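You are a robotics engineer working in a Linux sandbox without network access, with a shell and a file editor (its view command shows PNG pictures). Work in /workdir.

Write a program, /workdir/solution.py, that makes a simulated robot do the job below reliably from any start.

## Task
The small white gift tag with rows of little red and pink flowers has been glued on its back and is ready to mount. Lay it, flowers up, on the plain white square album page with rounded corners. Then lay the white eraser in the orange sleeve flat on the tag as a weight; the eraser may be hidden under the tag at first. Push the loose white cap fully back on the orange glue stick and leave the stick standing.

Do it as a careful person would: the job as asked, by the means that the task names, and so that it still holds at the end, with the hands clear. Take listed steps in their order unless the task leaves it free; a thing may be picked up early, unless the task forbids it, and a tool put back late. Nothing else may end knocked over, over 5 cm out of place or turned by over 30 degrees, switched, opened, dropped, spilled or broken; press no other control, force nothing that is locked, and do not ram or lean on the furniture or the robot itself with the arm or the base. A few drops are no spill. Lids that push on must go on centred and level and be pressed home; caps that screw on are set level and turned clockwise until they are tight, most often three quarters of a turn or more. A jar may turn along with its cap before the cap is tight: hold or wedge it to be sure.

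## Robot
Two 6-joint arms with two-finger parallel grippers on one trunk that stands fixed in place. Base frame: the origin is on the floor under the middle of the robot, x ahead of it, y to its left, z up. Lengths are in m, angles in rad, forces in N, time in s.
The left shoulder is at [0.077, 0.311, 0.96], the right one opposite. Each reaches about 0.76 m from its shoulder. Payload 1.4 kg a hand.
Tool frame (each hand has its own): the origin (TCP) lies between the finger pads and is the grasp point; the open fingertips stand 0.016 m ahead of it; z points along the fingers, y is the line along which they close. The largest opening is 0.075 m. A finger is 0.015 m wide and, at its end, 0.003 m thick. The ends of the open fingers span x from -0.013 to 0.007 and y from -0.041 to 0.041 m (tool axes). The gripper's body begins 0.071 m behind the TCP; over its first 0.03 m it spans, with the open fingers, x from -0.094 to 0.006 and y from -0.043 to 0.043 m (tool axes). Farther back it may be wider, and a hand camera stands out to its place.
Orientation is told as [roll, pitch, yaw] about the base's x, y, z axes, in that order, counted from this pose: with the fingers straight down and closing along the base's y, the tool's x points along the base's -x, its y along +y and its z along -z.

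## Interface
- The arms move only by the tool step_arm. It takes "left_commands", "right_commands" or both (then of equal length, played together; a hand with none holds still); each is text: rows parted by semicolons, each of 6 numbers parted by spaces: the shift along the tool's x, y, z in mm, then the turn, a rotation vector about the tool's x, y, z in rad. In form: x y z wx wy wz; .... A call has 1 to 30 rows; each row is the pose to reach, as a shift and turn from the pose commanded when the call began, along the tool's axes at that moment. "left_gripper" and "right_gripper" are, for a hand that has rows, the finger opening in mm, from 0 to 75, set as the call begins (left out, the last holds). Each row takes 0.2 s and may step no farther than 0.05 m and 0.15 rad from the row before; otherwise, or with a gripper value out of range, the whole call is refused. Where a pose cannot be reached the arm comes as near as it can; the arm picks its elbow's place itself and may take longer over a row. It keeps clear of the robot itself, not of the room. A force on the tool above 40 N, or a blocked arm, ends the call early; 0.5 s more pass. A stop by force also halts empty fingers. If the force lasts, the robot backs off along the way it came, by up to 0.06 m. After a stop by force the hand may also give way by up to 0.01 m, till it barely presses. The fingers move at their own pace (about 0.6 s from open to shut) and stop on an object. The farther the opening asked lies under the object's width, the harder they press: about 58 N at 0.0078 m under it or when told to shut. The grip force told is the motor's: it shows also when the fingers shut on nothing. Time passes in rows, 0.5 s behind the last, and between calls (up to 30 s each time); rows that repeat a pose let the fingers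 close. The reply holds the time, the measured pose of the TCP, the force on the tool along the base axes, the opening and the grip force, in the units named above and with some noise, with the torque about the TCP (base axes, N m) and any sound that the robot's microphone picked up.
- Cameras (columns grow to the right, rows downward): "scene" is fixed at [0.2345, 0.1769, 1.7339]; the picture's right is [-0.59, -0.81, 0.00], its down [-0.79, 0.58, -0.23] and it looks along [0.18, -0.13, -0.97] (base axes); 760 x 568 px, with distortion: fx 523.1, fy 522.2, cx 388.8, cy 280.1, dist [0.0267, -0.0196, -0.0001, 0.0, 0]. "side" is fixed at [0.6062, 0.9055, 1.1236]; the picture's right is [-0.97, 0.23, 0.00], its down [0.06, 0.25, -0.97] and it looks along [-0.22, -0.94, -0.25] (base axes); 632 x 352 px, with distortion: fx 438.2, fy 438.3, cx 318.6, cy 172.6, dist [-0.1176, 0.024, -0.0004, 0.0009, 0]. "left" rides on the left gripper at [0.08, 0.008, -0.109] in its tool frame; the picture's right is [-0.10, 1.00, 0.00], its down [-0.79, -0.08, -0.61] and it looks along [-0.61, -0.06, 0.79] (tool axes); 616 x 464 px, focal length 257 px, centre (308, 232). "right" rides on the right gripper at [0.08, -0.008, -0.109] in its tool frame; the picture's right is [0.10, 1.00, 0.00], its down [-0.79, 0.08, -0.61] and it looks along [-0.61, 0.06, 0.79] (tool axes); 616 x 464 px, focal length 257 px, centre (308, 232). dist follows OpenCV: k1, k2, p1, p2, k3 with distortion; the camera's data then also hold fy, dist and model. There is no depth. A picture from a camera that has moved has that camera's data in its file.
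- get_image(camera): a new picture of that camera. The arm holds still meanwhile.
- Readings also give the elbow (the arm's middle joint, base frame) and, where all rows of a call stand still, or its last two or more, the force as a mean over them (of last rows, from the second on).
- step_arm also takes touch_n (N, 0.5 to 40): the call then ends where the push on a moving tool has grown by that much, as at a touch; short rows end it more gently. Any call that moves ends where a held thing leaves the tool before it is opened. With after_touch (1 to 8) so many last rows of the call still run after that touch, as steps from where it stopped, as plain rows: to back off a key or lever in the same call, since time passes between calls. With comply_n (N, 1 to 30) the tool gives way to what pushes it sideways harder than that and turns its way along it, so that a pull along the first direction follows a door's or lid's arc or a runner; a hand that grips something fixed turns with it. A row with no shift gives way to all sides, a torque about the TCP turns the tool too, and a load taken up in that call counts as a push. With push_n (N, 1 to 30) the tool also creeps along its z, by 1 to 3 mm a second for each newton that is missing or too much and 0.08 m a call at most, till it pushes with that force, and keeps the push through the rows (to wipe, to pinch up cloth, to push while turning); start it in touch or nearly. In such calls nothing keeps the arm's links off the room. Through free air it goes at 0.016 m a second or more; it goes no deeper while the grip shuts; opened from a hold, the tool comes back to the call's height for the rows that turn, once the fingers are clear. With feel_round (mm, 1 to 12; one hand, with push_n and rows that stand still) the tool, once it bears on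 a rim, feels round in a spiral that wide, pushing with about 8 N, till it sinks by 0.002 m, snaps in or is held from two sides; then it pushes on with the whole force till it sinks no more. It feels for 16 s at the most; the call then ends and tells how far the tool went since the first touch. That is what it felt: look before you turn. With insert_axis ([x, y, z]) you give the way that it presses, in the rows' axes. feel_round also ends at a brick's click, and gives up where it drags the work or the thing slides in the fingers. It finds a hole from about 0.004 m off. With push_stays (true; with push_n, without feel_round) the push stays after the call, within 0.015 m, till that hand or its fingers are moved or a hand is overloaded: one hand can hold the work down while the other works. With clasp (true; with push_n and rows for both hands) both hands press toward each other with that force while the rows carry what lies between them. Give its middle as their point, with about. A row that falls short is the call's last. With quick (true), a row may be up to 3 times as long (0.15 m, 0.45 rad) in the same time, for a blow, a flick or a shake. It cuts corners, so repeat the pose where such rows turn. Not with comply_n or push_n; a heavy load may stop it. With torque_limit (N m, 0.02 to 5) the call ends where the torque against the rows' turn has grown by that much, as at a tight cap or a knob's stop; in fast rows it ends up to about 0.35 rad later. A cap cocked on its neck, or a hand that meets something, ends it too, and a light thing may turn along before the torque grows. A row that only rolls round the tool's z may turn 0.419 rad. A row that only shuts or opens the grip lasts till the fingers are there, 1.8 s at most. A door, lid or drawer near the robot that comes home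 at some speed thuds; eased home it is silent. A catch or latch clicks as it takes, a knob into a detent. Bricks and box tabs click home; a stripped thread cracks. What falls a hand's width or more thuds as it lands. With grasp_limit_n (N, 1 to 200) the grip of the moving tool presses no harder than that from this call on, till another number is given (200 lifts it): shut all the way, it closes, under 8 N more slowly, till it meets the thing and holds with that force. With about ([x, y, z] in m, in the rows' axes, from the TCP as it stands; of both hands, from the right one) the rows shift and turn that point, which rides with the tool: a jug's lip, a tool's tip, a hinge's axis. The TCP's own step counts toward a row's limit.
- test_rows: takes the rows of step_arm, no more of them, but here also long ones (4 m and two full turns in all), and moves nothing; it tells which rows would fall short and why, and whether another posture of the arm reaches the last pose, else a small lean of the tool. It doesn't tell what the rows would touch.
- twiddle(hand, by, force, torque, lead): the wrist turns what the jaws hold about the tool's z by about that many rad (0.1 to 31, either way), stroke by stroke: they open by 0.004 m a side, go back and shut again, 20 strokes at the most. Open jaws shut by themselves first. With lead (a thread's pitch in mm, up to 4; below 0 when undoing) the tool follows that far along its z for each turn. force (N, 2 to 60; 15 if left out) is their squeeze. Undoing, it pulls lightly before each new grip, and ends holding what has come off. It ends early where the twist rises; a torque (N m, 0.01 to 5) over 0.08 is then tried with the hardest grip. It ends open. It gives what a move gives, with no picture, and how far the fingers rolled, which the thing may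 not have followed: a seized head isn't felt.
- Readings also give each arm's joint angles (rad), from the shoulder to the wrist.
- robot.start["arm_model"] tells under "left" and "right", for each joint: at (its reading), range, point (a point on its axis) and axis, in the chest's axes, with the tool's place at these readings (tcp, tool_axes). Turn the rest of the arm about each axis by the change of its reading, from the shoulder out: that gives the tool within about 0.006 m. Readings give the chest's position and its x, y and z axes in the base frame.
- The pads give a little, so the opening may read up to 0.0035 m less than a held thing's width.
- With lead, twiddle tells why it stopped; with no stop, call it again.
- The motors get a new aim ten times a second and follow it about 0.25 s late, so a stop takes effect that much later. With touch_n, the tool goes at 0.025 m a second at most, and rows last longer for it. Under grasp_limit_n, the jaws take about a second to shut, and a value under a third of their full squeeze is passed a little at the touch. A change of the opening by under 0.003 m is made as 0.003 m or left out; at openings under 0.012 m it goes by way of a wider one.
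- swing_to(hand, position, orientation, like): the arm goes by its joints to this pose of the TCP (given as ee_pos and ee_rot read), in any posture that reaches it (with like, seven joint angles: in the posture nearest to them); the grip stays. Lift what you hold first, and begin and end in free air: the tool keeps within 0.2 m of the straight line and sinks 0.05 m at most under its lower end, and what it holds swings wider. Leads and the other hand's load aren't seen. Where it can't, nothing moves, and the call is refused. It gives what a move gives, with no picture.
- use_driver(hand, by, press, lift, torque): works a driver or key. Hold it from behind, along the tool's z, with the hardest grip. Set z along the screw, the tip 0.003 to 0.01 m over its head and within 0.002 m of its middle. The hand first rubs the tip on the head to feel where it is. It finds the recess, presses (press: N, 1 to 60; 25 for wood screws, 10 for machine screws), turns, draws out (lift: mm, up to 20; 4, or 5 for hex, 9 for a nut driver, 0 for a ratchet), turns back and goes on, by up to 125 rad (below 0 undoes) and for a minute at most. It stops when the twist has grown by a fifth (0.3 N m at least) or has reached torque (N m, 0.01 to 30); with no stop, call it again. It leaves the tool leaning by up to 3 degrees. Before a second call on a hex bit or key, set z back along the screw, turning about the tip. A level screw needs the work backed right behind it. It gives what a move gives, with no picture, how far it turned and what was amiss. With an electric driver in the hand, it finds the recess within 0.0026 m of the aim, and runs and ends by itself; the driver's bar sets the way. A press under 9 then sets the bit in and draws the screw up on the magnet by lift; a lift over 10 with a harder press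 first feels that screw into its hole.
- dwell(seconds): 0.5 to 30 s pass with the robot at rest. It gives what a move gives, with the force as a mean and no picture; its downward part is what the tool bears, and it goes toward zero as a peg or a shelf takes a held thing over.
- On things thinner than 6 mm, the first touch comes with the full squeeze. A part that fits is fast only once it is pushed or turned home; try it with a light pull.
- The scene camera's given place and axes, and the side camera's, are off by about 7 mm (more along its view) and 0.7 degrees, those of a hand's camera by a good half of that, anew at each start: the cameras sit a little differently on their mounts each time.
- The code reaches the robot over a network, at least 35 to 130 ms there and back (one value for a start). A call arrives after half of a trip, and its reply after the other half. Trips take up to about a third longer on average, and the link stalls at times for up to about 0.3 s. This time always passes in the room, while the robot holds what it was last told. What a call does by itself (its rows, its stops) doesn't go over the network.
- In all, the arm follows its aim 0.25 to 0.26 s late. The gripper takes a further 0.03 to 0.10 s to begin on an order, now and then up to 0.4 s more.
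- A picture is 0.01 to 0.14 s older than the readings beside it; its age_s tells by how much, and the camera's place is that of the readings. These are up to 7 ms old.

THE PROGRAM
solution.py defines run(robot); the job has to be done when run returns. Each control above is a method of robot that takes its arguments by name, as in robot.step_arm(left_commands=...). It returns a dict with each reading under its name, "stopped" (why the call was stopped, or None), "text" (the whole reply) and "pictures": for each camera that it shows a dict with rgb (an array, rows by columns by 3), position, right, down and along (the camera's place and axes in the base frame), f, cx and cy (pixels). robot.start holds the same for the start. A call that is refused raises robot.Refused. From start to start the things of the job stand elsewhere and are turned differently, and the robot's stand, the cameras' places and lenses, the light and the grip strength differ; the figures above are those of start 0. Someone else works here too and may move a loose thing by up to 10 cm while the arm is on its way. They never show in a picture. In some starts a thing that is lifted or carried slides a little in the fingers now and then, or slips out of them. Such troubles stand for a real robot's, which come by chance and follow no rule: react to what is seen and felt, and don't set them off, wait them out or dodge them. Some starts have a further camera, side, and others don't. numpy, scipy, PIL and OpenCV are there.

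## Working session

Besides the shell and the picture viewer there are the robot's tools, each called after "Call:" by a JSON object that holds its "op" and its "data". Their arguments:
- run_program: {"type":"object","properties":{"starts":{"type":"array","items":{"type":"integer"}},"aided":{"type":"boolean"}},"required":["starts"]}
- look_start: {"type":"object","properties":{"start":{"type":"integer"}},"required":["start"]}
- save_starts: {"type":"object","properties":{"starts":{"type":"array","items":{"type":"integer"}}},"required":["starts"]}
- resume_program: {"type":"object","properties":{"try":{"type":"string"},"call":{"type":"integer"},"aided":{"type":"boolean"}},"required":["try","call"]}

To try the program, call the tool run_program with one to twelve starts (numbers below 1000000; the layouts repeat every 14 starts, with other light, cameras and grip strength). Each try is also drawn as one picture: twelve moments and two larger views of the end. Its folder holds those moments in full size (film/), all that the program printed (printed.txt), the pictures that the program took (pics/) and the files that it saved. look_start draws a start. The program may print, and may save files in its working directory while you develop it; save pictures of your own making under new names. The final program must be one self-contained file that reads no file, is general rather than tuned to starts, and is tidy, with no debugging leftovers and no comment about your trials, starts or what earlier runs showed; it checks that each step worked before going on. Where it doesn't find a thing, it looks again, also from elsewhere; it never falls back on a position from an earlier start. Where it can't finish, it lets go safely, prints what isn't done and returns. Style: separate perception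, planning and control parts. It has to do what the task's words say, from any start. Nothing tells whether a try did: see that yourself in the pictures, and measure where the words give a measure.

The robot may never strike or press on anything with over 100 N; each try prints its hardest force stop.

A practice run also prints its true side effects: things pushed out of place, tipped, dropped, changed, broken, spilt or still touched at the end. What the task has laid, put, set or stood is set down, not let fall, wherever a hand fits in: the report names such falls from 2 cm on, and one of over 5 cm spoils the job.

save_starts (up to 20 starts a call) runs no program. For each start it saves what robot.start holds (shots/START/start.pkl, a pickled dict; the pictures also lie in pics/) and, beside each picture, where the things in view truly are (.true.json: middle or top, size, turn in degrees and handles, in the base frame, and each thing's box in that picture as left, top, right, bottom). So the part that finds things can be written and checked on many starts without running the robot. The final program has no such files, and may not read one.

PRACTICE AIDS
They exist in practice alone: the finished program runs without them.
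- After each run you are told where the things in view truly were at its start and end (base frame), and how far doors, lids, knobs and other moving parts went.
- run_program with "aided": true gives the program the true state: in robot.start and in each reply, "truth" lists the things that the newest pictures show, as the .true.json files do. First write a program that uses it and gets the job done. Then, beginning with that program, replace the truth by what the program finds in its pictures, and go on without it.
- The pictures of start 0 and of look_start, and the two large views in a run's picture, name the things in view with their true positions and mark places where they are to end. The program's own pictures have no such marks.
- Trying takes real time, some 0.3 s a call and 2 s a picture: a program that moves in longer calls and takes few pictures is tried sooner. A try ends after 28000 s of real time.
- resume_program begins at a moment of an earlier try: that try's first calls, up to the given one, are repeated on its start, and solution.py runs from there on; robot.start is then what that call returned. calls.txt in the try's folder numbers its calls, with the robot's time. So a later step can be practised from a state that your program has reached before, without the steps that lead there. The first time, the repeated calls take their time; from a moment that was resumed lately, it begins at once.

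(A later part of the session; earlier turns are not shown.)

```bash
cd /workdir; cat src/70_job.py
```

```text
# ======================================================================================
# The job
# ======================================================================================

class Scene:
    """Where the things were seen last, and the ways to look for them."""

    def __init__(self, robot):
        self.robot, self.places = robot, {}

    def survey(self, *kinds):
        """Notes where the scene camera shows these things."""
        picture = self.robot.get_image(camera="scene")["pictures"]["scene"]
        view = View(picture)
        keep(view, picture)  # DEV
        for kind in kinds:
            sighting = locate(view, kind)
            if sighting:
                self.places[kind] = kind.grounded(view, sighting.pose)
        return view

    def likely_places(self, arm, kind):
        """Places to look for a thing, from the likeliest to a sweep over the arm's side."""
        if kind in self.places:
            yield self.places.pop(kind)
        if arm.load is None:
            arm.park()
        view, base = self.survey(kind), arm.kinematics.base
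        if kind in self.places:
            yield self.places.pop(kind)
        yield from sorted(kind.hints(view), key=lambda hint: level_distance(hint[:3, 3], base))[:3]
        for reach, angle in product((0.40, 0.54), (0, 25, -20, 45)):
            toward_middle = heading(-np.sign(base[1]) * angle * DEG)
            yield flat_pose(base * [1, 1, 0] + reach * toward_middle + kind.height * UP)

    def note(self, arm, kind, sighting):
        """Keeps what a hand's camera has shown, and lets the arm's calibration learn from it."""
        pose = arm.calibration.level_by(arm.joints, sighting.pose, kind.height, kind.levels)
        self.places[kind] = pose
        return pose

    def seek(self, arm, kind):
        """Finds a thing with the hand's camera from above and gives its pose."""
        for place in self.likely_places(arm, kind):
            for _ in range(2):
                arm.travel(self.planner(arm).looking(place))
                sighting = locate(arm.look(), kind, place)
                if not sighting:
                    break
                aimed_at, place = place, self.note(arm, kind, sighting)
                if level_distance(aimed_at[:3, 3], place[:3, 3]) < 0.06:
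                    return place
        raise Trouble(f"the {kind.name} is not to be seen")

    def recall(self, arm, kind):
        return self.places[kind] if kind in self.places else self.seek(arm, kind)

    def track(self, arm, kind, view=None, leeway=0.015):
        """Measures a thing anew from close by and makes sure that it has stayed in place."""
        expected, view = self.places.pop(kind), view or arm.look()
        sighting = (locate_near(view, kind, expected, 25) or locate(view, kind)
                    or confirm(view, kind, expected))
        if not sighting:
            raise Trouble(f"the {kind.name} is no longer in its place")
        pose = self.note(arm, kind, sighting)
        say("  track", kind.name, step_between(expected, pose) * np.repeat([1e3, 57.3], 3))  # DEV
        if level_distance(pose[:3, 3], expected[:3, 3]) > leeway:
            raise Trouble(f"the {kind.name} has moved")
        return pose

    def planner(self, arm):
        """A planner that keeps clear of the stick and, with the left hand, of the cap."""
        standing = [(STICK_KIND, NECK_TOP)] + [(CAP_KIND, CAP_HEIGHT)] * (arm.side == "left")
        return Planner(arm.kinematics, [(self.places[kind][:3, 3], height)
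                                        for kind, height in standing if kind in self.places])


class Step:
    """One step of the job.

    Its `attempt` looks, acts and checks, and raises Trouble in order to be tried again. `aim` tells
    the step in words, and `opening` is that of the fingers round the thing to take.
    """

    TRIES = 6
    aim, opening = "", FULL_OPENING

    def __init__(self, scene, arm):
        self.scene, self.arm = scene, arm

    def carry_out(self):
        """Tries till the step has worked, and tells whether it has."""
        reason = None
        for count in range(self.TRIES):
            try:
                if count:
                    self.back_off(start_over=count % 2 == 0)
                self.attempt()
                return True
            except Trouble as trouble:
                reason = trouble
                res("TROUBLE", reason, true_all(self.arm.robot))  # DEV
        with suppress(Trouble):
            self.give_up()
        print(f"Not done: {self.aim}, because {reason}.")
        return False

    def attempt(self):
        raise NotImplementedError

    def back_off(self, start_over):
        """Gets clear after a failure; to start over, it also empties the hand."""
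        self.arm.lift(0.02, pace=0.005)
        if start_over:
            self.put_back()

    def give_up(self):
        self.arm.lift(0.02, pace=0.005)
        self.put_back()

    def put_back(self):
        """Sets down what the hand holds where it was taken."""
        arm = self.arm
        if arm.load is not None:
            arm.climb()
            arm.move(arm.aloft(arm.source), shifted(arm.source, 0.02 * UP))
            arm.move(arm.source, pace=0.004)
            self.release()

    def grasp(self, thing, width, force):
        """Shuts the fingers on the thing that stands between them at this pose."""
        arm = self.arm
        load, source = inverse(arm.pose) @ thing, arm.pose
        load[1, 3] = 0    # the fingers centre it
        arm.grip(0, 6, grasp_limit_n=force)
        if abs(arm.opening - width) > 6 * MM:
            arm.grip(self.opening)
            raise Trouble("the fingers have missed")
        arm.load, arm.source = load, source

    def release(self):
        self.arm.load = None
        self.arm.grip(self.opening, 4)
        self.arm.lift(0.05, pace=0.008, hold=1)

    def check_grip(self):
        if self.arm.opening < 8 * MM:
            self.arm.load = None
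            raise Trouble("the load has slipped out of the fingers")

    def look_past_load(self, shape, hull):
        """Measures how the load sits in the hand by now, and gives the view with it left out."""
        self.check_grip()
        arm, view = self.arm, self.arm.look()
        old = arm.load  # DEV
        arm.load = locate_held(view, shape, arm.pose, arm.load)
        change = step_between(old, arm.load) * np.repeat([1e3, 57.3], 3)  # DEV
        if abs(change).max() > 2.5: res("SLID", change)  # DEV
        view.hide(apply(arm.pose @ arm.load, hull), 2)
        return view


class TagStep(Step):
    aim, opening = "laying the tag on the page", TAG_OPENING

    def __init__(self, scene, arm):
        super().__init__(scene, arm)
        self.twist = 0.0    # how the tag is turned against the hand that holds it
        self.yaw = None     # how it was turned when it was let go
        self.laid = None    # its pose on the page, shifted from the page's middle

    def attempt(self):
        if self.arm.load is None:
            if self.yaw is not None and self.lies_on_page():
                return
            if self.arm.source is not None:
                self.arm.park()
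            view = self.scene.survey(TAG_KIND, PAGE_KIND, STICK_KIND, CAP_KIND)
            bare_eraser = locate(view, ERASER_KIND)
            if bare_eraser:
                self.draw_to_edge(view, bare_eraser.pose)
                self.take(FALLEN_TAG_KIND, (8, 18))
            else:
                self.take(TAG_KIND, (3, 8))
        self.lay()
        if not self.lies_on_page():
            raise Trouble("the tag does not lie on the page")

    def draw_to_edge(self, view, eraser):
        """A tag that has fallen on the table is drawn along till it overhangs the table's edge."""
        scene, arm = self.scene, self.arm
        others = [eraser, scene.recall(arm, PAGE_KIND)]
        edge = locate_table_edge(view, eraser)
        arm.grip(STROKE_OPENING, 1)
        for _ in range(16):
            tag = scene.seek(arm, FALLEN_TAG_KIND)
            edge = locate_table_edge(arm.look(), tag) or edge
            if not edge:
                break
            berth = scene.planner(arm).tag_berth(tag, edge.pose, others)
            ahead, aside, _ = apply(inverse(berth), tag[:3, 3])
            skew = wrapped(yaw_of(tag) - yaw_of(berth), np.pi)
            res("  stroke", round(ahead / MM), round(aside / MM), round(skew / DEG), "edge", edge.position.round(3), "%.2f" % edge.support, true_all(arm.robot)[:30])  # DEV
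            if ahead < 3 * MM and abs(aside) < 0.03 and abs(skew) < 15 * DEG:
                return
            start, end = scene.planner(arm).tag_stroke(tag, berth)
            arm.move(shifted(start, 0.03 * UP), hold=1)
            arm.move(start, end, pace=0.006, hold=1)
            arm.lift(0.03, pace=0.006)
        raise Trouble("the fallen tag does not get to the table's edge")

    def take(self, kind, rise):
        """Slips one finger under the overhanging edge, and pinches while that finger rises by so
        many mm ahead and up."""
        scene, arm = self.scene, self.arm
        tag = scene.seek(arm, kind)
        if kind is TAG_KIND:
            scene.places[ERASER_KIND] = flat_pose([*tag[:2, 3], TABLE], yaw_of(tag) + np.pi / 2)
        arm.grip(self.opening, 1)
        arm.travel(scene.planner(arm).tag_pick(tag).tip_at(tag, -42, 18))
        tag = scene.track(arm, kind, leeway=0.025)
        pinch = scene.planner(arm).tag_pick(tag)
        arm.settle(pinch.tip_at(tag, -36, -8), (1.5 * MM, 1.2 * MM))
        tag = scene.track(arm, kind)
        arm.settle(pinch.tip_at(tag, -34, -8), (1.5 * MM, 1.0 * MM))
        arm.move(pinch.tip_at(tag, -15, -8), pace=0.004)
        arm.move(pinch.tip_at(tag, -13.5, -2.5), pace=0.003)
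        arm.move(shifted(arm.pose, MM * (rise[0] * pinch.ahead + rise[1] * UP)), pace=0.003,
                 hold=2, opening=0, grasp_limit_n=10)
        source = arm.pose
        arm.lift(25 * MM, pace=0.006, hold=1)
        if not card_shows(arm.look(), arm.pose):
            raise Trouble("the tag is not between the fingers")
        arm.load, arm.source = np.eye(4), source
        self.twist = yaw_of(scene.places.pop(kind)) - pinch.yaw

    def track_page(self, leeway):
        view = self.arm.look()
        view.hide(apply(self.arm.pose, PINCHED_TAG), 2)
        return self.scene.track(self.arm, PAGE_KIND, view, leeway)

    def lay(self):
        """Sets the tag's far edge on the page, opens and draws the finger out from under it."""
        scene, arm = self.scene, self.arm
        scene.survey(PAGE_KIND)
        page = scene.recall(arm, PAGE_KIND)
        pinch = scene.planner(arm).tag_lay(page, arm.pose)
        arm.move(shifted(pinch.laying(page, 25), -0.02 * pinch.ahead), hold=1)
        page = self.track_page(0.04)
        pinch = scene.planner(arm).tag_lay(page, arm.pose)
        arm.move(pinch.laying(page, 13), pace=0.006, hold=1)
        page = self.track_page(0.015)
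        arm.settle(pinch.laying(page, 4.5), (1.5 * MM, 1.5 * MM), TIP)
        arm.load, self.yaw = None, pinch.yaw + self.twist
        arm.grip(8 * MM, 3)
        arm.move(pinch.lowering(page, 14 * DEG, self.opening), pinch.tip_at(page, -38, 11),
                 pace=0.003, opening=self.opening)
        arm.move(pinch.tip_at(page, -46, 40))

    def lies_on_page(self):
        self.arm.grip(FULL_OPENING, 1)
        page = self.scene.seek(self.arm, PAGE_KIND)
        tag = locate_flowers(self.arm.look(), page, self.yaw)
        if tag is None or level_distance(tag[:3, 3], page[:3, 3]) > 0.028:
            return False
        self.laid = shifted(tag, -page[:3, 3])
        res("tag on page", self.laid[:2, 3] / MM, round(wrapped(yaw_of(tag) - yaw_of(page), np.pi / 2) / DEG), true_offset(self.arm.robot, "floral tag", "album page"))  # DEV
        return True

    def back_off(self, start_over):
        """The tag stays in the hand, since it is hard to take again."""
        super().back_off(start_over=False)

    def release(self):
        arm = self.arm
        arm.load = None
        arm.grip(self.opening, 3)
        arm.move(shifted(arm.pose, -0.025 * heading(bearing(arm.pose[:3, 2]))), pace=0.004)


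class EraserStep(Step):
    aim, opening = "laying the eraser on the tag", FULL_OPENING

    def __init__(self, scene, arm, laid_tag):
        super().__init__(scene, arm)
        self.laid_tag = laid_tag
        self.dip = None    # of the fingers that hold the eraser

    def tag(self):
        return shifted(self.laid_tag, self.scene.recall(self.arm, PAGE_KIND)[:3, 3])

    def attempt(self):
        if self.arm.load is None:
            self.take()
        self.lay()
        self.inspect()

    def take(self):
        scene, arm = self.scene, self.arm
        arm.grip(self.opening, 1)
        tag, eraser = self.tag(), scene.seek(arm, ERASER_KIND)
        arm.move(scene.planner(arm).eraser_pick(eraser, tag).at(eraser, 0, 50), hold=1)
        eraser = scene.track(arm, ERASER_KIND)
        taking = scene.planner(arm).eraser_pick(eraser, tag)
        arm.settle(taking.at(eraser, 2, 17, TIP), (2 * MM, 3 * MM), TIP)
        eraser = scene.track(arm, ERASER_KIND)
        arm.settle(taking.at(eraser, 2, 5.5, TIP), (1.5 * MM, 1.2 * MM), TIP)
        self.grasp(eraser, ERASER_LENGTH, 15)
        self.dip = taking.dip
        arm.lift(20 * MM, pace=0.006, hold=1)
        self.look_past_load(SLEEVE, ERASER_CORNERS)

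    def lay(self):
        """Lowers the eraser in steps, and at each looks anew at it and at the page."""
        scene, arm = self.scene, self.arm
        laying = scene.planner(arm).eraser_lay(self.tag(), self.dip)

        def over_tag(up):
            yaw = bearing(laying.rotation @ arm.load[:3, 0])
            return flat_pose(self.tag()[:3, 3] + up * MM * UP, yaw) @ inverse(arm.load)

        for up, pace, leeway in ((25, 0.012, 0.025), (10, 0.005, 0.015)):
            arm.move(over_tag(up), pace=pace, hold=1)
            scene.track(arm, PAGE_KIND, self.look_past_load(SLEEVE, ERASER_CORNERS), leeway)
            res("  eraser z", (apply(arm.pose @ arm.load, 6 * MM * UP) - scene.places[PAGE_KIND][:3, 3]) / MM, true_offset(arm.robot, "eraser", "album page")[1:2])  # DEV
        arm.settle(over_tag(2), (1.5 * MM, 1.2 * MM), arm.load[:3, 3])
        scene.places[ERASER_KIND] = arm.pose @ arm.load
        self.release()

    def inspect(self):
        """Makes sure that the eraser lies flat in the middle of the tag."""
        view = self.arm.look()
        weight = locate_near(view, WEIGHT_KIND, self.scene.places[ERASER_KIND], 45)
        if not weight:
            raise Trouble("the eraser does not lie flat where it was laid")
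        view.hide(apply(weight.pose, ERASER_CORNERS))
        self.scene.track(self.arm, PAGE_KIND, view)
        res("eraser", (weight.position - self.tag()[:3, 3]) / MM, true_offset(self.arm.robot, "eraser", "floral tag"))  # DEV
        if level_distance(weight.position, self.tag()[:3, 3]) > 0.012:
            raise Trouble("the eraser does not lie on the tag")


class CapStep(Step):
    aim, opening = "pushing the cap on the glue stick", CAP_OPENING

    def __init__(self, scene, arm):
        super().__init__(scene, arm)
        self.dip = self.yaw = None    # of the fingers that hold the cap over the stick
        self.hooked = self.home = False

    @property
    def engaged(self):
        """Whether the held cap is on the neck, so that lifting it may lift the stick."""
        return self.hooked and self.arm.load is not None

    @property
    def mouth(self):
        """The middle of the cap's opening, in the tool frame."""
        return self.arm.load[:3, 3]

    def attempt(self):
        if not self.home:
            if self.arm.load is None:
                self.take()
            if not self.engaged:
                self.hook()
            self.work_on()
            self.press_home()
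        self.inspect()

    def take(self):
        scene, arm = self.scene, self.arm
        self.hooked = False
        arm.grip(self.opening, 1)
        scene.survey(STICK_KIND, CAP_KIND)
        stick, cap = scene.seek(arm, STICK_KIND), scene.seek(arm, CAP_KIND)
        taking = scene.planner(arm).cap_pick(cap, stick)
        arm.move(taking.at(cap, 0, 110), taking.at(cap, 0, 60), hold=1)
        arm.settle(taking.at(scene.track(arm, CAP_KIND), -1.5, 28), (1.2 * MM, 2 * MM))
        cap = scene.track(arm, CAP_KIND, leeway=0.005)
        self.grasp(flat_pose(cap[:3, 3], taking.yaw), 2 * CAP_RADIUS, 30)
        self.dip = taking.dip
        self.look_past_load(CAP, CAP_HULL)

    def cap_at(self, place, ahead=0, up=0, tilt=(0, 0)):
        """The tool pose with the cap's mouth this many mm from the place, and its left edge raised
        and its near edge dipped by so many degrees."""
        mouth = place + MM * (ahead * heading(self.yaw) + up * UP)
        rotation = turn(UP * self.yaw) @ turn([tilt[0] * DEG, -tilt[1] * DEG, 0])
        return make_pose(mouth, rotation) @ inverse(self.arm.load)

    def track_neck(self, leeway):
        stick = self.scene.track(self.arm, STICK_KIND, self.look_past_load(CAP, CAP_HULL), leeway)
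        return apply(stick, NECK_TOP * UP)

    def hook(self):
        """The cap fits too closely to be aimed on straight. Its near edge is dipped and drawn
        against the neck, which centres the stick, and then it is turned level."""
        arm, planner, dipped = self.arm, self.scene.planner(self.arm), (0, HOOK_TILT)
        stick = self.scene.recall(arm, STICK_KIND)
        if planner.capping_comfort(stick, self.dip) < 0:
            raise Trouble("the cap is not held so that it reaches the stick")
        self.yaw = planner.outward(stick)
        top = self.cap_at(apply(stick, NECK_TOP * UP), 0, 32)
        arm.move(shifted(arm.pose, max(0, top[2, 3] - arm.pose[2, 3] - 0.01) * UP), top, hold=1)
        arm.move(self.cap_at(self.track_neck(0.025), -7, 12, dipped), pace=0.005, hold=1)
        for _ in range(5):
            neck = self.track_neck(0.015)
            goal = self.cap_at(neck, -7, 2, dipped)
            miss = (apply(goal, self.mouth) - apply(arm.pose, self.mouth)) @ turn(self.yaw * UP)
            res("  over neck", miss / MM, true_offset(arm.robot, "glue stick cap", "glue stick")[1:2])  # DEV
            if np.all(np.abs(miss) < (3 * MM, 1.2 * MM, 1.5 * MM)):
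                break
            arm.settle(goal, (1.5 * MM, 1 * MM), self.mouth, 3)
        arm.move(self.cap_at(neck, 4, 1.5, dipped), pace=0.002)
        self.hooked = True
        levelling = ((4, -1.5, 15), (3, -3, 10), (1.5, -5, 5), (0, -6, 0))
        arm.move(*(self.cap_at(neck, ahead, up, (0, tilt)) for ahead, up, tilt in levelling),
                 pace=0.002)

    def seat(self):
        """How far the neck reaches into the held cap, and how far it is off the cap's middle."""
        self.check_grip()
        cap = self.arm.pose @ self.arm.load
        neck = locate_neck(self.arm.look(), cap, self.scene.places[STICK_KIND][:3, 3])
        if neck is None:
            self.hooked = False
            raise Trouble("the stick is not to be seen under the cap")
        self.scene.places[STICK_KIND] = flat_pose([*apply(neck, -NECK_TOP * UP)[:2], TABLE])
        mouth = apply(inverse(neck), cap[:3, 3])
        res("  seat", -mouth / MM, "tilt", turn(-self.yaw * UP) @ neck[:3, 2] / DEG * [1, 1, 0], "z %.1f" % ((TABLE + NECK_TOP - cap[2, 3]) / MM), self.arm.sounds, true_cap(self.arm.robot))  # DEV
        return -mouth[2], np.hypot(*mouth[:2])

    def above_foot(self):
        """The place at the height of the cap's mouth that lies right above the stick's foot."""
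        return np.r_[self.scene.places[STICK_KIND][:2, 3], apply(self.arm.pose, self.mouth)[2]]

    def push(self, force, rock=0):
        """Pushes from right above the stick's foot, while the cap rocks round by some degrees."""
        tilts = [rock * heading(angle * DEG)[:2] for angle in range(0, 361, 30)] if rock else []
        poses = [self.cap_at(self.above_foot(), tilt=tilt) for tilt in [(0, 0), *tilts, (0, 0)]]
        self.arm.press(poses, self.mouth, force)

    def work_on(self):
        """Works the cap over the neck with a light push. If it won't go, it is lifted off."""
        arm = self.arm
        arm.sounds = ""
        depth, off_centre = self.seat()
        for force, rock in ((2.5, 0), (3.5, 0), (3, 5), (4, 7), (6, 0), (4, 7)):
            if off_centre > 2.5 * MM:
                arm.lift(4 * MM, pace=0.003)
                arm.settle(self.cap_at(self.above_foot()), (1 * MM, 2 * MM), self.mouth, 3)
            self.push(force, rock)
            depth, off_centre = self.seat()
            if depth > 5 * MM:
                return
        self.push(0)
        resting = arm.pose
        arm.lift(10 * MM, pace=0.003)
        self.hooked = self.seat()[0] > -4 * MM
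        if self.hooked:
            arm.move(resting, pace=0.003)
        raise Trouble("the cap does not go over the neck")

    def press_home(self):
        """Pushes harder step by step till the cap snaps home, and eases off before it lets go."""
        for force in (5, 9, 12, 15, 18, 21):
            self.push(force)
            depth = self.seat()[0]
            if "snap" in self.arm.sounds:
                break
        self.push(force / 2)
        self.seat()
        self.push(0.5)
        if "snap" not in self.arm.sounds and depth < SEATED_DEPTH - 1 * MM:
            raise Trouble("the cap does not go home")
        self.scene.places[CAPPED_KIND] = self.scene.places.pop(STICK_KIND)
        self.home = True
        self.release()

    def inspect(self):
        """Makes sure that the stick stands with the cap on it."""
        stick = self.scene.seek(self.arm, CAPPED_KIND)
        if not is_capped(self.arm.look(), stick):
            self.scene.places[STICK_KIND], self.home = stick, False
            raise Trouble("the cap is not on the stick")

    def back_off(self, start_over):
        if not self.engaged:
            super().back_off(start_over)

    def give_up(self):
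        """A cap that is on the neck is left there."""
        if self.engaged:
            self.push(0.5)
            self.release()
        else:
            super().give_up()


def clear_away(arm):
    """Parks the arm; if it is held up on the way, it rises a little and tries once more."""
    try:
        arm.park()
    except Trouble:
        with suppress(Trouble):
            arm.lift(0.03)
            arm.park()
    if not arm.parked:
        print(f"Not done: taking the {arm.side} hand clear.")


def run(robot):
    robot = spy(robot)  # DEV
    scene, left, right = Scene(robot), Arm(robot, "left"), Arm(robot, "right")
    clear_away(right)
    tag_step = TagStep(scene, left)
    if tag_step.carry_out():
        EraserStep(scene, left, tag_step.laid).carry_out()
    else:
        print(f"Not done: {EraserStep.aim}, because the tag is not on the page.")
    clear_away(left)
    CapStep(scene, right).carry_out()
    clear_away(right)
    scene.survey()  # DEV
    res("END", true_all(robot))  # DEV
```

```bash
cd /workdir; cat src/50_planning.py; cat src/30_finding.py
```

```text
# ======================================================================================
# Planning: hand poses, and the choice between them
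# ======================================================================================

SAFE_HEIGHT = TABLE + 0.14    # the tool passes over everything in the work area
FULL_OPENING = 75 * MM
TAG_OPENING = 14 * MM
STROKE_OPENING = 22 * MM
CAP_OPENING = 42 * MM
TAG_AHEAD = 40 * MM           # how far the held tag stands out of the fingertips
HOOK_TILT = 22                # degrees that the cap leans while it is hooked over the neck
TIP = (0, 0, FINGERTIP)       # the point between the fingertips, in the tool's axes
CAMERA = MM * np.array([80, 0, -109])


class Attitude:
    """How a hand is turned: where its fingers head, how steeply they dip, and its roll."""

    def __init__(self, yaw, dip, roll=0.0):
        self.yaw, self.dip, self.ahead = yaw, dip, heading(yaw)
        along = np.cos(dip) * self.ahead - np.sin(dip) * UP
        self.rotation = turn(along * roll) @ axes_from(along, heading(yaw + np.pi / 2))

    def at(self, thing, ahead, up, point=(0, 0, 0)):
        """The tool pose with its point this many mm ahead of the thing's origin and above it."""
        target = thing[:3, 3] + MM * (ahead * self.ahead + up * UP)
        return make_pose(target - self.rotation @ point, self.rotation)


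class Pinch(Attitude):
    """One finger above the other, to hold a card by its faces."""

    def __init__(self, yaw, dip):
        super().__init__(yaw, dip, np.pi / 2)

    def tip_at(self, thing, ahead, up, opening=TAG_OPENING):
        """The same as `at` for the inner edge of the lower fingertip."""
        return self.at(thing, ahead, up, (0, -opening / 2, FINGERTIP))

    def laying(self, page, lift=0.0):
        """The held tag's far edge is this many mm over its place on the page."""
        return shifted(self.lowering(page, self.dip, 0), lift * MM * UP)

    def lowering(self, page, slope, opening):
        """The tag slopes by this angle from the fingertip to its far edge, which is in place."""
        ahead, up = 25 - TAG_AHEAD / MM * np.cos(slope), 1 + TAG_AHEAD / MM * np.sin(slope)
        return self.tip_at(page, ahead, up, opening)


def filled(corners):
    """The corners of a convex part and points between them."""
    shares = np.linspace(0, 1, 6)[:, None]
    return np.vstack([one + shares * (other - one) for one, other in combinations(corners, 2)])


# The gripper's body, the wrist and the camera's bracket, as boxes in the tool's axes.
HAND_BODY = MM * np.vstack([filled(np.array(list(product(*spans)), float)) for spans in (
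    ((7, -94), (-50, 50), (-68, -120)), ((0, -90), (-40, 40), (-120, -220)),
    ((0, 92), (-18, 18), (-100, -122)))])


def gap(points, obstacles):
    """The points' least distance from standing things, each given by its foot and its height."""
    gaps = [np.maximum(np.hypot(*(points - foot)[:, :2].T) - 14 * MM, points[:, 2] - TABLE - height)
            for foot, height in obstacles]
    return np.min(gaps, initial=1.0)


def clearance(poses, opening, obstacles):
    """How far the hand keeps from the obstacles and from the table."""
    fingers = np.vstack([filled(hull) for hull in Fingers(opening).hulls[:4]])
    body = np.vstack([apply(pose, HAND_BODY) for pose in poses])
    points = np.vstack([body] + [apply(pose, fingers) for pose in poses])
    return min(gap(points, obstacles), 3 * (body[:, 2].min() - TABLE))


class Planner:
    """Chooses for one arm the attitudes that it reaches with room to spare, clear of obstacles."""

    def __init__(self, kinematics, obstacles):
        self.kinematics, self.obstacles = kinematics, obstacles

    def outward(self, pose):
        """The bearing from the shoulder to the pose."""
        return bearing(pose[:3, 3] - self.kinematics.base)

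    def facing(self, yaw, pose):
        """Of the two ways along a line, the one that leads away from the shoulder."""
        return self.outward(pose) + wrapped(yaw - self.outward(pose), np.pi)

    def margin(self, pose):
        return self.kinematics.posture(pose)[1]

    def comfort(self, poses, opening, passed=()):
        """1 where all is well with room to spare, below 0 where the poses can't be taken."""
        room = clearance([*poses, *passed], opening, self.obstacles)
        return min(1, min(map(self.margin, poses)) / 0.15, room / 0.02)

    @staticmethod
    def best(options, comfort, what):
        """Of the options, each (drawback, choice), the one with the most comfort less drawback."""
        top_score, top_choice = -np.inf, None
        for drawback, choice in sorted(options, key=lambda option: option[0]):
            if 1 - drawback <= top_score:
                break
            ease = comfort(choice)
            if ease > 0 and ease - drawback > top_score:
                top_score, top_choice = ease - drawback, choice
        if top_choice is None:
            raise Trouble(f"the arm finds no way to {what}")
        say("  plan", what, "score %.2f" % top_score, [(round(a.yaw / DEG), round(a.dip / DEG)) for a in np.ravel(top_choice) if hasattr(a, "dip")])  # DEV
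        return top_choice

    def looking(self, place):
        """A pose at the safe height from which the hand's camera sees the place and round it."""
        up = (SAFE_HEIGHT - place[2, 3]) / MM
        poses = [Attitude(self.outward(place), dip * DEG).at(place, -back, up)
                 for dip, back in ((66, 40), (58, 65), (50, 100), (42, 150), (36, 200))]
        return next((pose for pose in poses if self.margin(pose) > 0.05), poses[-1])

    def tag_pick(self, tag):
        """The lower finger goes under a long edge of the tag."""
        def comfort(pinch):
            poses = [pinch.tip_at(tag, -36, -8.4), pinch.tip_at(tag, -15, 33)]
            return self.comfort(poses, TAG_OPENING)

        options = [((dip - 31) / 30 + abs(skew) / 60,
                    Pinch(yaw_of(tag) + (side + skew) * DEG, dip * DEG))
                   for side, dip, skew in product((0, 180), (31, 35, 40, 45), (0, -15, 15))]
        return self.best(options, comfort, "take the tag")

    def tag_berth(self, tag, edge, others):
        """A pose to draw the tag to, past the others, in which it overhangs the table's edge."""
        def comfort(berth):
            way = np.linspace(tag[:3, 3], berth[:3, 3], 12)[3:]
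            room = min(level_distance(point, other[:3, 3]) for point in way for other in others)
            reach = self.margin(Pinch(yaw_of(berth), 35 * DEG).tip_at(berth, -40, -8))
            return min(1, room / 0.1, reach / 0.15)

        abreast = apply(inverse(edge), tag[:3, 3])[1]
        options = [(2 * abs(aside), edge @ flat_pose([9 * MM, abreast + aside, 0]))
                   for aside in np.arange(-10, 11) * 0.02]
        return self.best(options, comfort, "draw the tag to the table's edge")

    def tag_stroke(self, tag, berth):
        """The start and the end for fingertips that press on the tag. It follows them half way."""
        toward = heading(bearing(berth[:3, 3] - tag[:3, 3]))
        length = min(level_distance(berth[:3, 3], tag[:3, 3]) + 0.02, 0.075)
        twist = np.clip(wrapped(yaw_of(berth) - yaw_of(tag), np.pi), -20 * DEG, 20 * DEG)
        ends = [(self.outward(tag) - twist, shifted(tag, -0.012 * toward)),
                (self.outward(tag) + twist, shifted(tag, (length - 0.012) * toward))]
        options = [((70 - dip) / 60,
                    [Attitude(yaw, dip * DEG).at(place, 0, -6, TIP) for yaw, place in ends])
                   for dip in (70, 62, 55, 48)]
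        return self.best(options, lambda poses: self.comfort(poses, STROKE_OPENING), "draw the tag")

    def tag_lay(self, page, start):
        """The tag is to lie as square with the page as the arm allows."""
        def comfort(pinch):
            poses = [pinch.laying(page, 30), pinch.laying(page), pinch.tip_at(page, -45, 10)]
            return self.comfort(poses, TAG_OPENING, between(start, poses[0], 4))

        options = []
        for side, skew in product((0, 90, 180, 270), (0, -10, 10, -20, 20, -32, 32, 45)):
            yaw = yaw_of(page) + (side + skew) * DEG
            aside = abs(wrapped(yaw - self.outward(page)))
            options += [(abs(skew) / 70 + (dip - 31) / 60 + aside / 5, Pinch(yaw, dip * DEG))
                        for dip in (31, 40, 50) if aside < 72 * DEG]
        return self.best(options, comfort, "lay the tag")

    def eraser_lays(self, tag, dip):
        """The options to lay the eraser, which is best laid along the tag."""
        return [(abs(skew) / 90, Attitude(self.facing(yaw_of(tag), tag) + skew * DEG, dip))
                for skew in (0, -12, 12, -24, 24, -45, 45)]

    def eraser_comfort(self, attitude, place):
        return self.comfort([attitude.at(place, 0, up) for up in (17, 55)], FULL_OPENING)

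    def eraser_pick(self, eraser, tag):
        """It is taken by its ends, with a dip at which it can be laid on the tag, too."""
        def comfort(pair):
            return min(self.eraser_comfort(pair[0], eraser), self.eraser_comfort(pair[1], tag))

        yaw = self.facing(yaw_of(eraser) + np.pi / 2, eraser)
        options = [(abs(dip - 62) / 80 + drawback, (Attitude(yaw, dip * DEG), laying))
                   for dip in (82, 72, 62, 55, 48, 42, 37)
                   for drawback, laying in self.eraser_lays(tag, dip * DEG)]
        return self.best(options, comfort, "move the eraser")[0]

    def eraser_lay(self, tag, dip):
        return self.best(self.eraser_lays(tag, dip),
                         lambda laying: self.eraser_comfort(laying, tag), "lay the eraser")

    def capping_comfort(self, stick, dip):
        return self.margin(Attitude(self.outward(stick), dip).at(stick, 0, 136)) / 0.12

    def cap_pick(self, cap, stick):
        """It is taken in the camera's sight, with a dip at which it can be held over the stick."""
        def comfort(taking):
            poses = [taking.at(cap, 0, up) for up in (28, 70)]
            sight = np.vstack([np.linspace(apply(pose, CAMERA), cap[:3, 3] + height * UP, 16)
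                               for pose in poses for height in (0, CAP_HEIGHT)])
            return min(gap(sight, self.obstacles) / 0.012 - 0.5, self.comfort(poses, CAP_OPENING),
                       self.capping_comfort(stick, taking.dip))

        options = [(max((66 - dip) / 60, (dip - 66) / 30) + abs(skew) / 150,
                    Attitude(self.outward(cap) + skew * DEG, dip * DEG))
                   for dip in (82, 74, 66, 62, 58, 54, 50, 45, 40) for skew in range(-108, 109, 12)]
        return self.best(options, comfort, "move the cap")


# ======================================================================================
# Perception: finding the things
# ======================================================================================

WORK_AREA = np.array([[0.26, -0.52], [0.80, 0.48]])    # what the arms can reach of the table


class TopView:
    """A level plane as a camera shows it, on a grid whose columns run along x and rows along y."""

    def __init__(self, view, height, area=WORK_AREA, step=1.5 * MM):
        self.corner, self.step, self.height = area[0], step, height
        x, y = np.meshgrid(*(np.arange(low, high, step) for low, high in area.T))
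        places = np.stack([x, y, np.full_like(x, height)], -1)
        pixels = view.project(places).astype(np.float32)
        self.valid = view.shows(pixels) & (apply(inverse(view.pose), places)[..., 2] > 0.03)
        self.rgb = cv2.remap(view.smooth, pixels[..., 0], pixels[..., 1], cv2.INTER_LINEAR)

    def patches(self, mask, gap=3):
        """Pose and size of the smallest rectangle round each patch; x is its short way."""
        disc = cv2.getStructuringElement(cv2.MORPH_ELLIPSE, (gap, gap))
        mask = cv2.morphologyEx(np.uint8(mask & self.valid), cv2.MORPH_CLOSE, disc)
        found = []
        for contour in cv2.findContours(mask, cv2.RETR_EXTERNAL, cv2.CHAIN_APPROX_SIMPLE)[0]:
            middle, size, angle = cv2.minAreaRect(contour)
            pose = flat_pose([*(self.corner + np.array(middle) * self.step), self.height],
                             (angle + 90 * (size[0] > size[1])) * DEG)
            found.append((pose, (np.sort(size) + 1) * self.step))
        return found


class Patches:
    """The white and the orange patches on the table, as first hints of where things are."""

    def __init__(self, view):
        top = TopView(view, TABLE)
        self.table = np.median(top.rgb[top.valid], axis=0) + 1 if top.valid.any() else np.ones(3)
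        shade = top.rgb / self.table
        self.white = top.patches(shade[..., 2] > 1.3)
        self.orange = top.patches(is_orange(shade) & (shade[..., 0] > 0.8))


def is_orange(shade):
    """Shades are colours divided by the table's colour."""
    return shade[..., 0] > 1.55 * shade[..., 2]


def is_white(shade):
    return (shade[..., 2] > 1.1) & ~is_orange(shade)


def redness(rgb):
    return (rgb[..., 0] - rgb[..., 1]) / (rgb[..., 0] + rgb[..., 1] + 1)


def grid(xs, ys, height=0.0):
    """Points over a level rectangle, from measures in mm."""
    return MM * np.array([[x, y, height] for x in np.arange(*xs, 1.5) for y in np.arange(*ys, 1.5)])


class Kind:
    """How one of the job's things is recognised.

    Its origin rests at the given height. A fit counts from the given quality on. Only an outline
    that tells its own tilt well may level a hand's camera. Each sort of thing gives `hints` (rough
    places in a view), `guesses` (poses to fit from) and `looks_right` (a test of the colours).
    """

    def __init__(self, name, shape, height, quality, levels):
        self.name, self.shape, self.height = name, shape, height
        self.quality, self.levels = quality, levels

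    def doubt(self, view):
        tilt = view.lean_doubt if self.levels else 0.5 * DEG
        return np.array([0.012, 0.012, view.rise_doubt, tilt, tilt, 10 * DEG])

    def grounded(self, view, pose, above=0.0):
        """The thing upright at its height, such that its part this far up shows where pose does."""
        place = view.on_level(view.project(pose[:3, 3]), self.height + above)[0]
        return flat_pose(place - above * UP, yaw_of(pose))

    def variants(self, pose):
        """The poses that are hard to tell from this one."""
        return [pose]


class CardKind(Kind):
    """A white card, plain or with flowers."""

    def __init__(self, name, shape, height, quality, flowered):
        super().__init__(name, shape, height, quality, levels=True)
        self.size, self.flowered = np.sort(np.ptp(shape.corners, axis=0)[:2]), flowered

    def hints(self, view):
        return [self.grounded(view, pose) for pose, size in view.patches.white
                if np.all(np.abs(size / self.size - 1) < 0.3)]

    guesses = hints

    def variants(self, pose):
        return [pose, pose @ flat_pose([0, 0, 0], np.pi if self.flowered else np.pi / 2)]

    def looks_right(self, view, pose):
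        if not self.flowered:
            return True
        colours = view.colours(apply(pose, grid((-20, 20), (-27, 27))))
        return (len(colours) > 50 and is_white(colours / view.patches.table).mean() > 0.6
                and np.ptp(np.percentile(redness(colours), [20, 90])) > 0.022)


class EraserKind(Kind):
    """An orange sleeve with white rubber standing out of one end."""

    def __init__(self, shape, height):
        super().__init__("eraser", shape, height, 0.5, levels=False)

    def hints(self, view):
        return [self.grounded(view, pose, 10 * MM) for pose, size in view.patches.orange
                if 15 * MM < size[0] < 50 * MM and 28 * MM < size[1] < 65 * MM]

    def guesses(self, view):
        return [pose @ flat_pose(-10 * MM * heading(yaw), yaw)
                for pose in self.hints(view) for yaw in np.arange(4) * np.pi / 2]

    def looks_right(self, view, pose):
        sleeve, rubber = (view.colours(apply(pose, grid(xs, (-7, 8), 12))) / view.patches.table
                          for xs in ((-5, 26), (-28, -12)))
        return (min(len(sleeve), len(rubber)) > 10 and is_orange(sleeve).mean() > 0.5
                and is_orange(rubber).mean() < 0.3 and is_white(rubber).mean() > 0.5)


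class RoundKind(Kind):
    """A round thing on its foot, white at the height `white`, with or without the orange body."""

    def __init__(self, name, shape, quality, white, orange):
        super().__init__(name, shape, TABLE, quality, levels=orange)
        self.white, self.orange = white, orange

    def doubt(self, view):
        return np.r_[super().doubt(view)[:5], 1e-3]

    def hints(self, view):
        return [flat_pose(self.grounded(view, pose, self.white)[:3, 3])
                for pose, size in view.patches.white
                if 12 * MM < size[0] < 65 * MM and size[1] < 160 * MM]

    def guesses(self, view):
        for hint in self.hints(view):
            radius = 12 * MM * view.focal[0] / np.linalg.norm(hint[:3, 3] - view.pose[:3, 3])
            yield from search_outline(view, self.shape, hint, int(radius), 2)

    def looks_right(self, view, pose):
        toward = bearing(apply(inverse(pose), view.pose[:3, 3]))
        heights = range(14, 58, 3) if self.orange else range(4, 32, 2)
        wall = [12.8 * heading(toward + angle) + height * UP
                for angle in np.linspace(-0.9, 0.9, 7) for height in heights]
        shade = view.colours(apply(pose, MM * np.array(wall))) / view.patches.table
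        fitting = is_orange(shade) if self.orange else is_white(shade)
        return len(shade) > 10 and fitting.mean() > 0.4


PAGE_TOP = TABLE + 0.4 * MM
TAG_KIND = CardKind("floral tag", TAG, TABLE + 12.4 * MM, 0.8, flowered=True)
FALLEN_TAG_KIND = CardKind("floral tag", TAG, PAGE_TOP, 0.8, flowered=True)
PAGE_KIND = CardKind("album page", PAGE, PAGE_TOP, 0.85, flowered=False)
ERASER_KIND = EraserKind(ERASER, TABLE)
WEIGHT_KIND = EraserKind(SLEEVE, PAGE_TOP + 0.4 * MM)    # on paper only the sleeve stands out
CAP_KIND = RoundKind("cap", CAP, 0.7, 22 * MM, orange=False)
STICK_KIND = RoundKind("glue stick", STICK, 0.5, 71 * MM, orange=True)
CAPPED_KIND = RoundKind("capped glue stick", CAPPED_STICK, 0.5, 85 * MM, orange=True)


def best_fit(view, kind, guesses, least_visible):
    """The best of the fits from these guesses that look like the thing, or None."""
    doubt = kind.doubt(view)
    fits = [fit_outline(view, kind.shape, guess, doubt, prior=kind.grounded(view, guess))
            for guess in guesses]
    say("    fits", kind.name, [(round(float(f.quality), 2), round(float(f.visible), 2), int(kind.looks_right(view, f.pose))) for f in sorted(fits, key=lambda f: -f.quality)[:3]])  # DEV
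    fits = [fit for fit in fits if fit.quality > kind.quality and fit.visible > least_visible
            and abs(fit.position[2] - kind.height) < 0.035 and kind.looks_right(view, fit.pose)]
    return max(fits, key=lambda fit: fit.quality, default=None)


def guesses_round(view, shape, expected, radius):
    """The expected pose and the best matches within radius pixels of it."""
    return [expected] + search_outline(view, shape, expected, radius, 2)


def locate_near(view, kind, expected, radius):
    """The thing's sighting within radius pixels of where it is expected, or None."""
    return best_fit(view, kind, guesses_round(view, kind.shape, expected, radius), 0.3)


def locate(view, kind, expected=None):
    """The thing's sighting, sought round the expected pose and then in the whole picture."""
    def best(guesses):
        variants = [pose for guess in guesses for pose in kind.variants(guess)]
        return best_fit(view, kind, variants, 0.6)

    near = expected is not None and best(guesses_round(view, kind.shape, expected, 45))
    return near or best(kind.guesses(view))


def confirm(view, kind, expected):
    """The sighting of a thing that is still in place, though shaded or half hidden, or None."""
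    fit = fit_outline(view, kind.shape, expected, kind.doubt(view))
    say("    confirm %.2f" % fit.quality, fit.visible, (fit.position - expected[:3, 3]) / MM)  # DEV
    in_place = np.linalg.norm(fit.position - expected[:3, 3]) < 8 * MM
    return fit if in_place and fit.quality > 0.65 * kind.quality and fit.visible > 0.3 else None


def locate_flowers(view, page, yaw):
    """The pose of the tag on or by the page, told by its flowers, or None; yaw is roughly known."""
    top = TopView(view, page[2, 3], page[:2, 3] + np.array([[-0.075], [0.075]]), 0.7 * MM)
    colours = view.colours(apply(page, grid((-36, 36), (-34, 34))))
    if len(colours) < 50:
        return None
    paper = np.median(colours, axis=0)
    light = ndimage.binary_fill_holes(top.rgb[..., 0] > 0.5 * (paper + view.patches.table)[0])
    red = redness(top.rgb) > redness(paper) + 0.035
    inner = ndimage.binary_erosion(light, iterations=2)
    petals = ndimage.binary_opening(red & inner, np.ones((2, 2)))
    for pose, size in top.patches(petals, gap=25):
        say("    flowers", (size / MM).round())  # DEV
        if 30 * MM < size[0] < 56 * MM < size[1] < 76 * MM:
            yaw += wrapped(yaw_of(pose) - yaw, np.pi)
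            return flat_pose(pose[:3, 3] + FLOWERS_OFF_CENTRE * heading(yaw), yaw)
    return None


def locate_table_edge(view, place):
    """The sighting of the first long edge on the way from the place to the robot, or None."""
    doubt = np.r_[10 * MM, [1e-4] * 4, 3 * DEG]
    fits = (fit_outline(view, TABLE_EDGE, flat_pose([x, place[1, 3], TABLE]), doubt)
            for x in np.arange(place[0, 3], WORK_AREA[0, 0], -8 * MM))
    return next((fit for fit in fits if fit.support > 0.65 and fit.visible > 0.5), None)


def locate_held(view, shape, tool, held):
    """The pose in the tool frame of a thing between the pads; it changes if the thing has slid."""
    expected = tool @ held
    axes = axes_from(expected[:3, 3] - view.pose[:3, 3], tool[:3, 1])
    doubt = np.array([3 * MM, 0.7 * MM, 0.3 * MM, 0.7 * DEG, 2 * DEG, 0.7 * DEG])
    in_place = fit_outline(view, shape, expected, doubt / 100, (2,), axes=axes)
    fits = [fit_outline(view, shape, guess, doubt, (4, 3, 2, 2), expected, axes)
            for guess in guesses_round(view, shape, expected, 20)]
    best = max(fits, key=lambda fit: fit.quality)
    say("    held %.2f" % in_place.quality, [round(float(f.quality), 2) for f in fits], step_between(held, inverse(tool) @ best.pose) * np.repeat([1e3, 57.3], 3))  # DEV
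    has_slid = best.quality > max(0.45, in_place.quality + 0.15)
    return inverse(tool) @ best.pose if has_slid else held


def card_shows(view, tool):
    """Whether a card stands out of the shut fingers; seen edge on, it is a light line."""
    line = view.project(apply(tool, MM * np.array([[x, 0, 35] for x in range(12, 32, 2)])))
    across = np.arange(-22, 22.5, 0.5)[:, None, None] * np.array([1.0, 0.0])
    profile = sample(view.tone("red"), line + across)[..., 0].mean(1)
    ridge = profile[14:-14] / np.maximum(profile[:-28], profile[28:])
    say("    ridge %.2f" % ridge.max())  # DEV
    return ridge.max() > 1.15


def locate_neck(view, cap, foot):
    """The stick under the cap that sits on it, as the pose of its neck's top, or None.

    A neck inside the cap looks much like one that stands out from under it, so both are tried:
    each is a place and its doubt, in mm from the cap's mouth.
    """
    mouth = cap[:3, 3]
    upright = make_pose(mouth, axes_from(mouth - foot, np.cross(UP, mouth - view.pose[:3, 3])))
    inside = [((0, 0, depth), (0.7, 0.7, 5)) for depth in range(-12, 15, 3)]
    on_rim = [((ahead, 0, 0), (3, 1.5, 0.5)) for ahead in (-6, -3, 3, 6, 9)]
    fits = [fit_outline(view, BODY_FROM_NECK, upright @ make_pose(MM * np.array(place)),
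                        np.r_[MM * np.array(doubt), 3 * DEG, 3 * DEG, 1e-3], axes=upright[:3, :3])
            for place, doubt in inside + on_rim]
    best = max(fits, key=lambda fit: fit.quality)
    say("    neck", [round(float(f.quality), 2) for f in fits])  # DEV
    return best.pose if best.quality > 0.45 else None


def is_capped(view, stick):
    """Whether the stick that stands about here looks more like a capped than like an open one."""
    capped, opened = (max(fit_outline(view, kind.shape, guess, kind.doubt(view)).quality
                          for guess in guesses_round(view, kind.shape, stick, 20))
                      for kind in (CAPPED_KIND, STICK_KIND))
    res("  capped %.2f open %.2f" % (capped, opened))  # DEV
    return capped > opened
```

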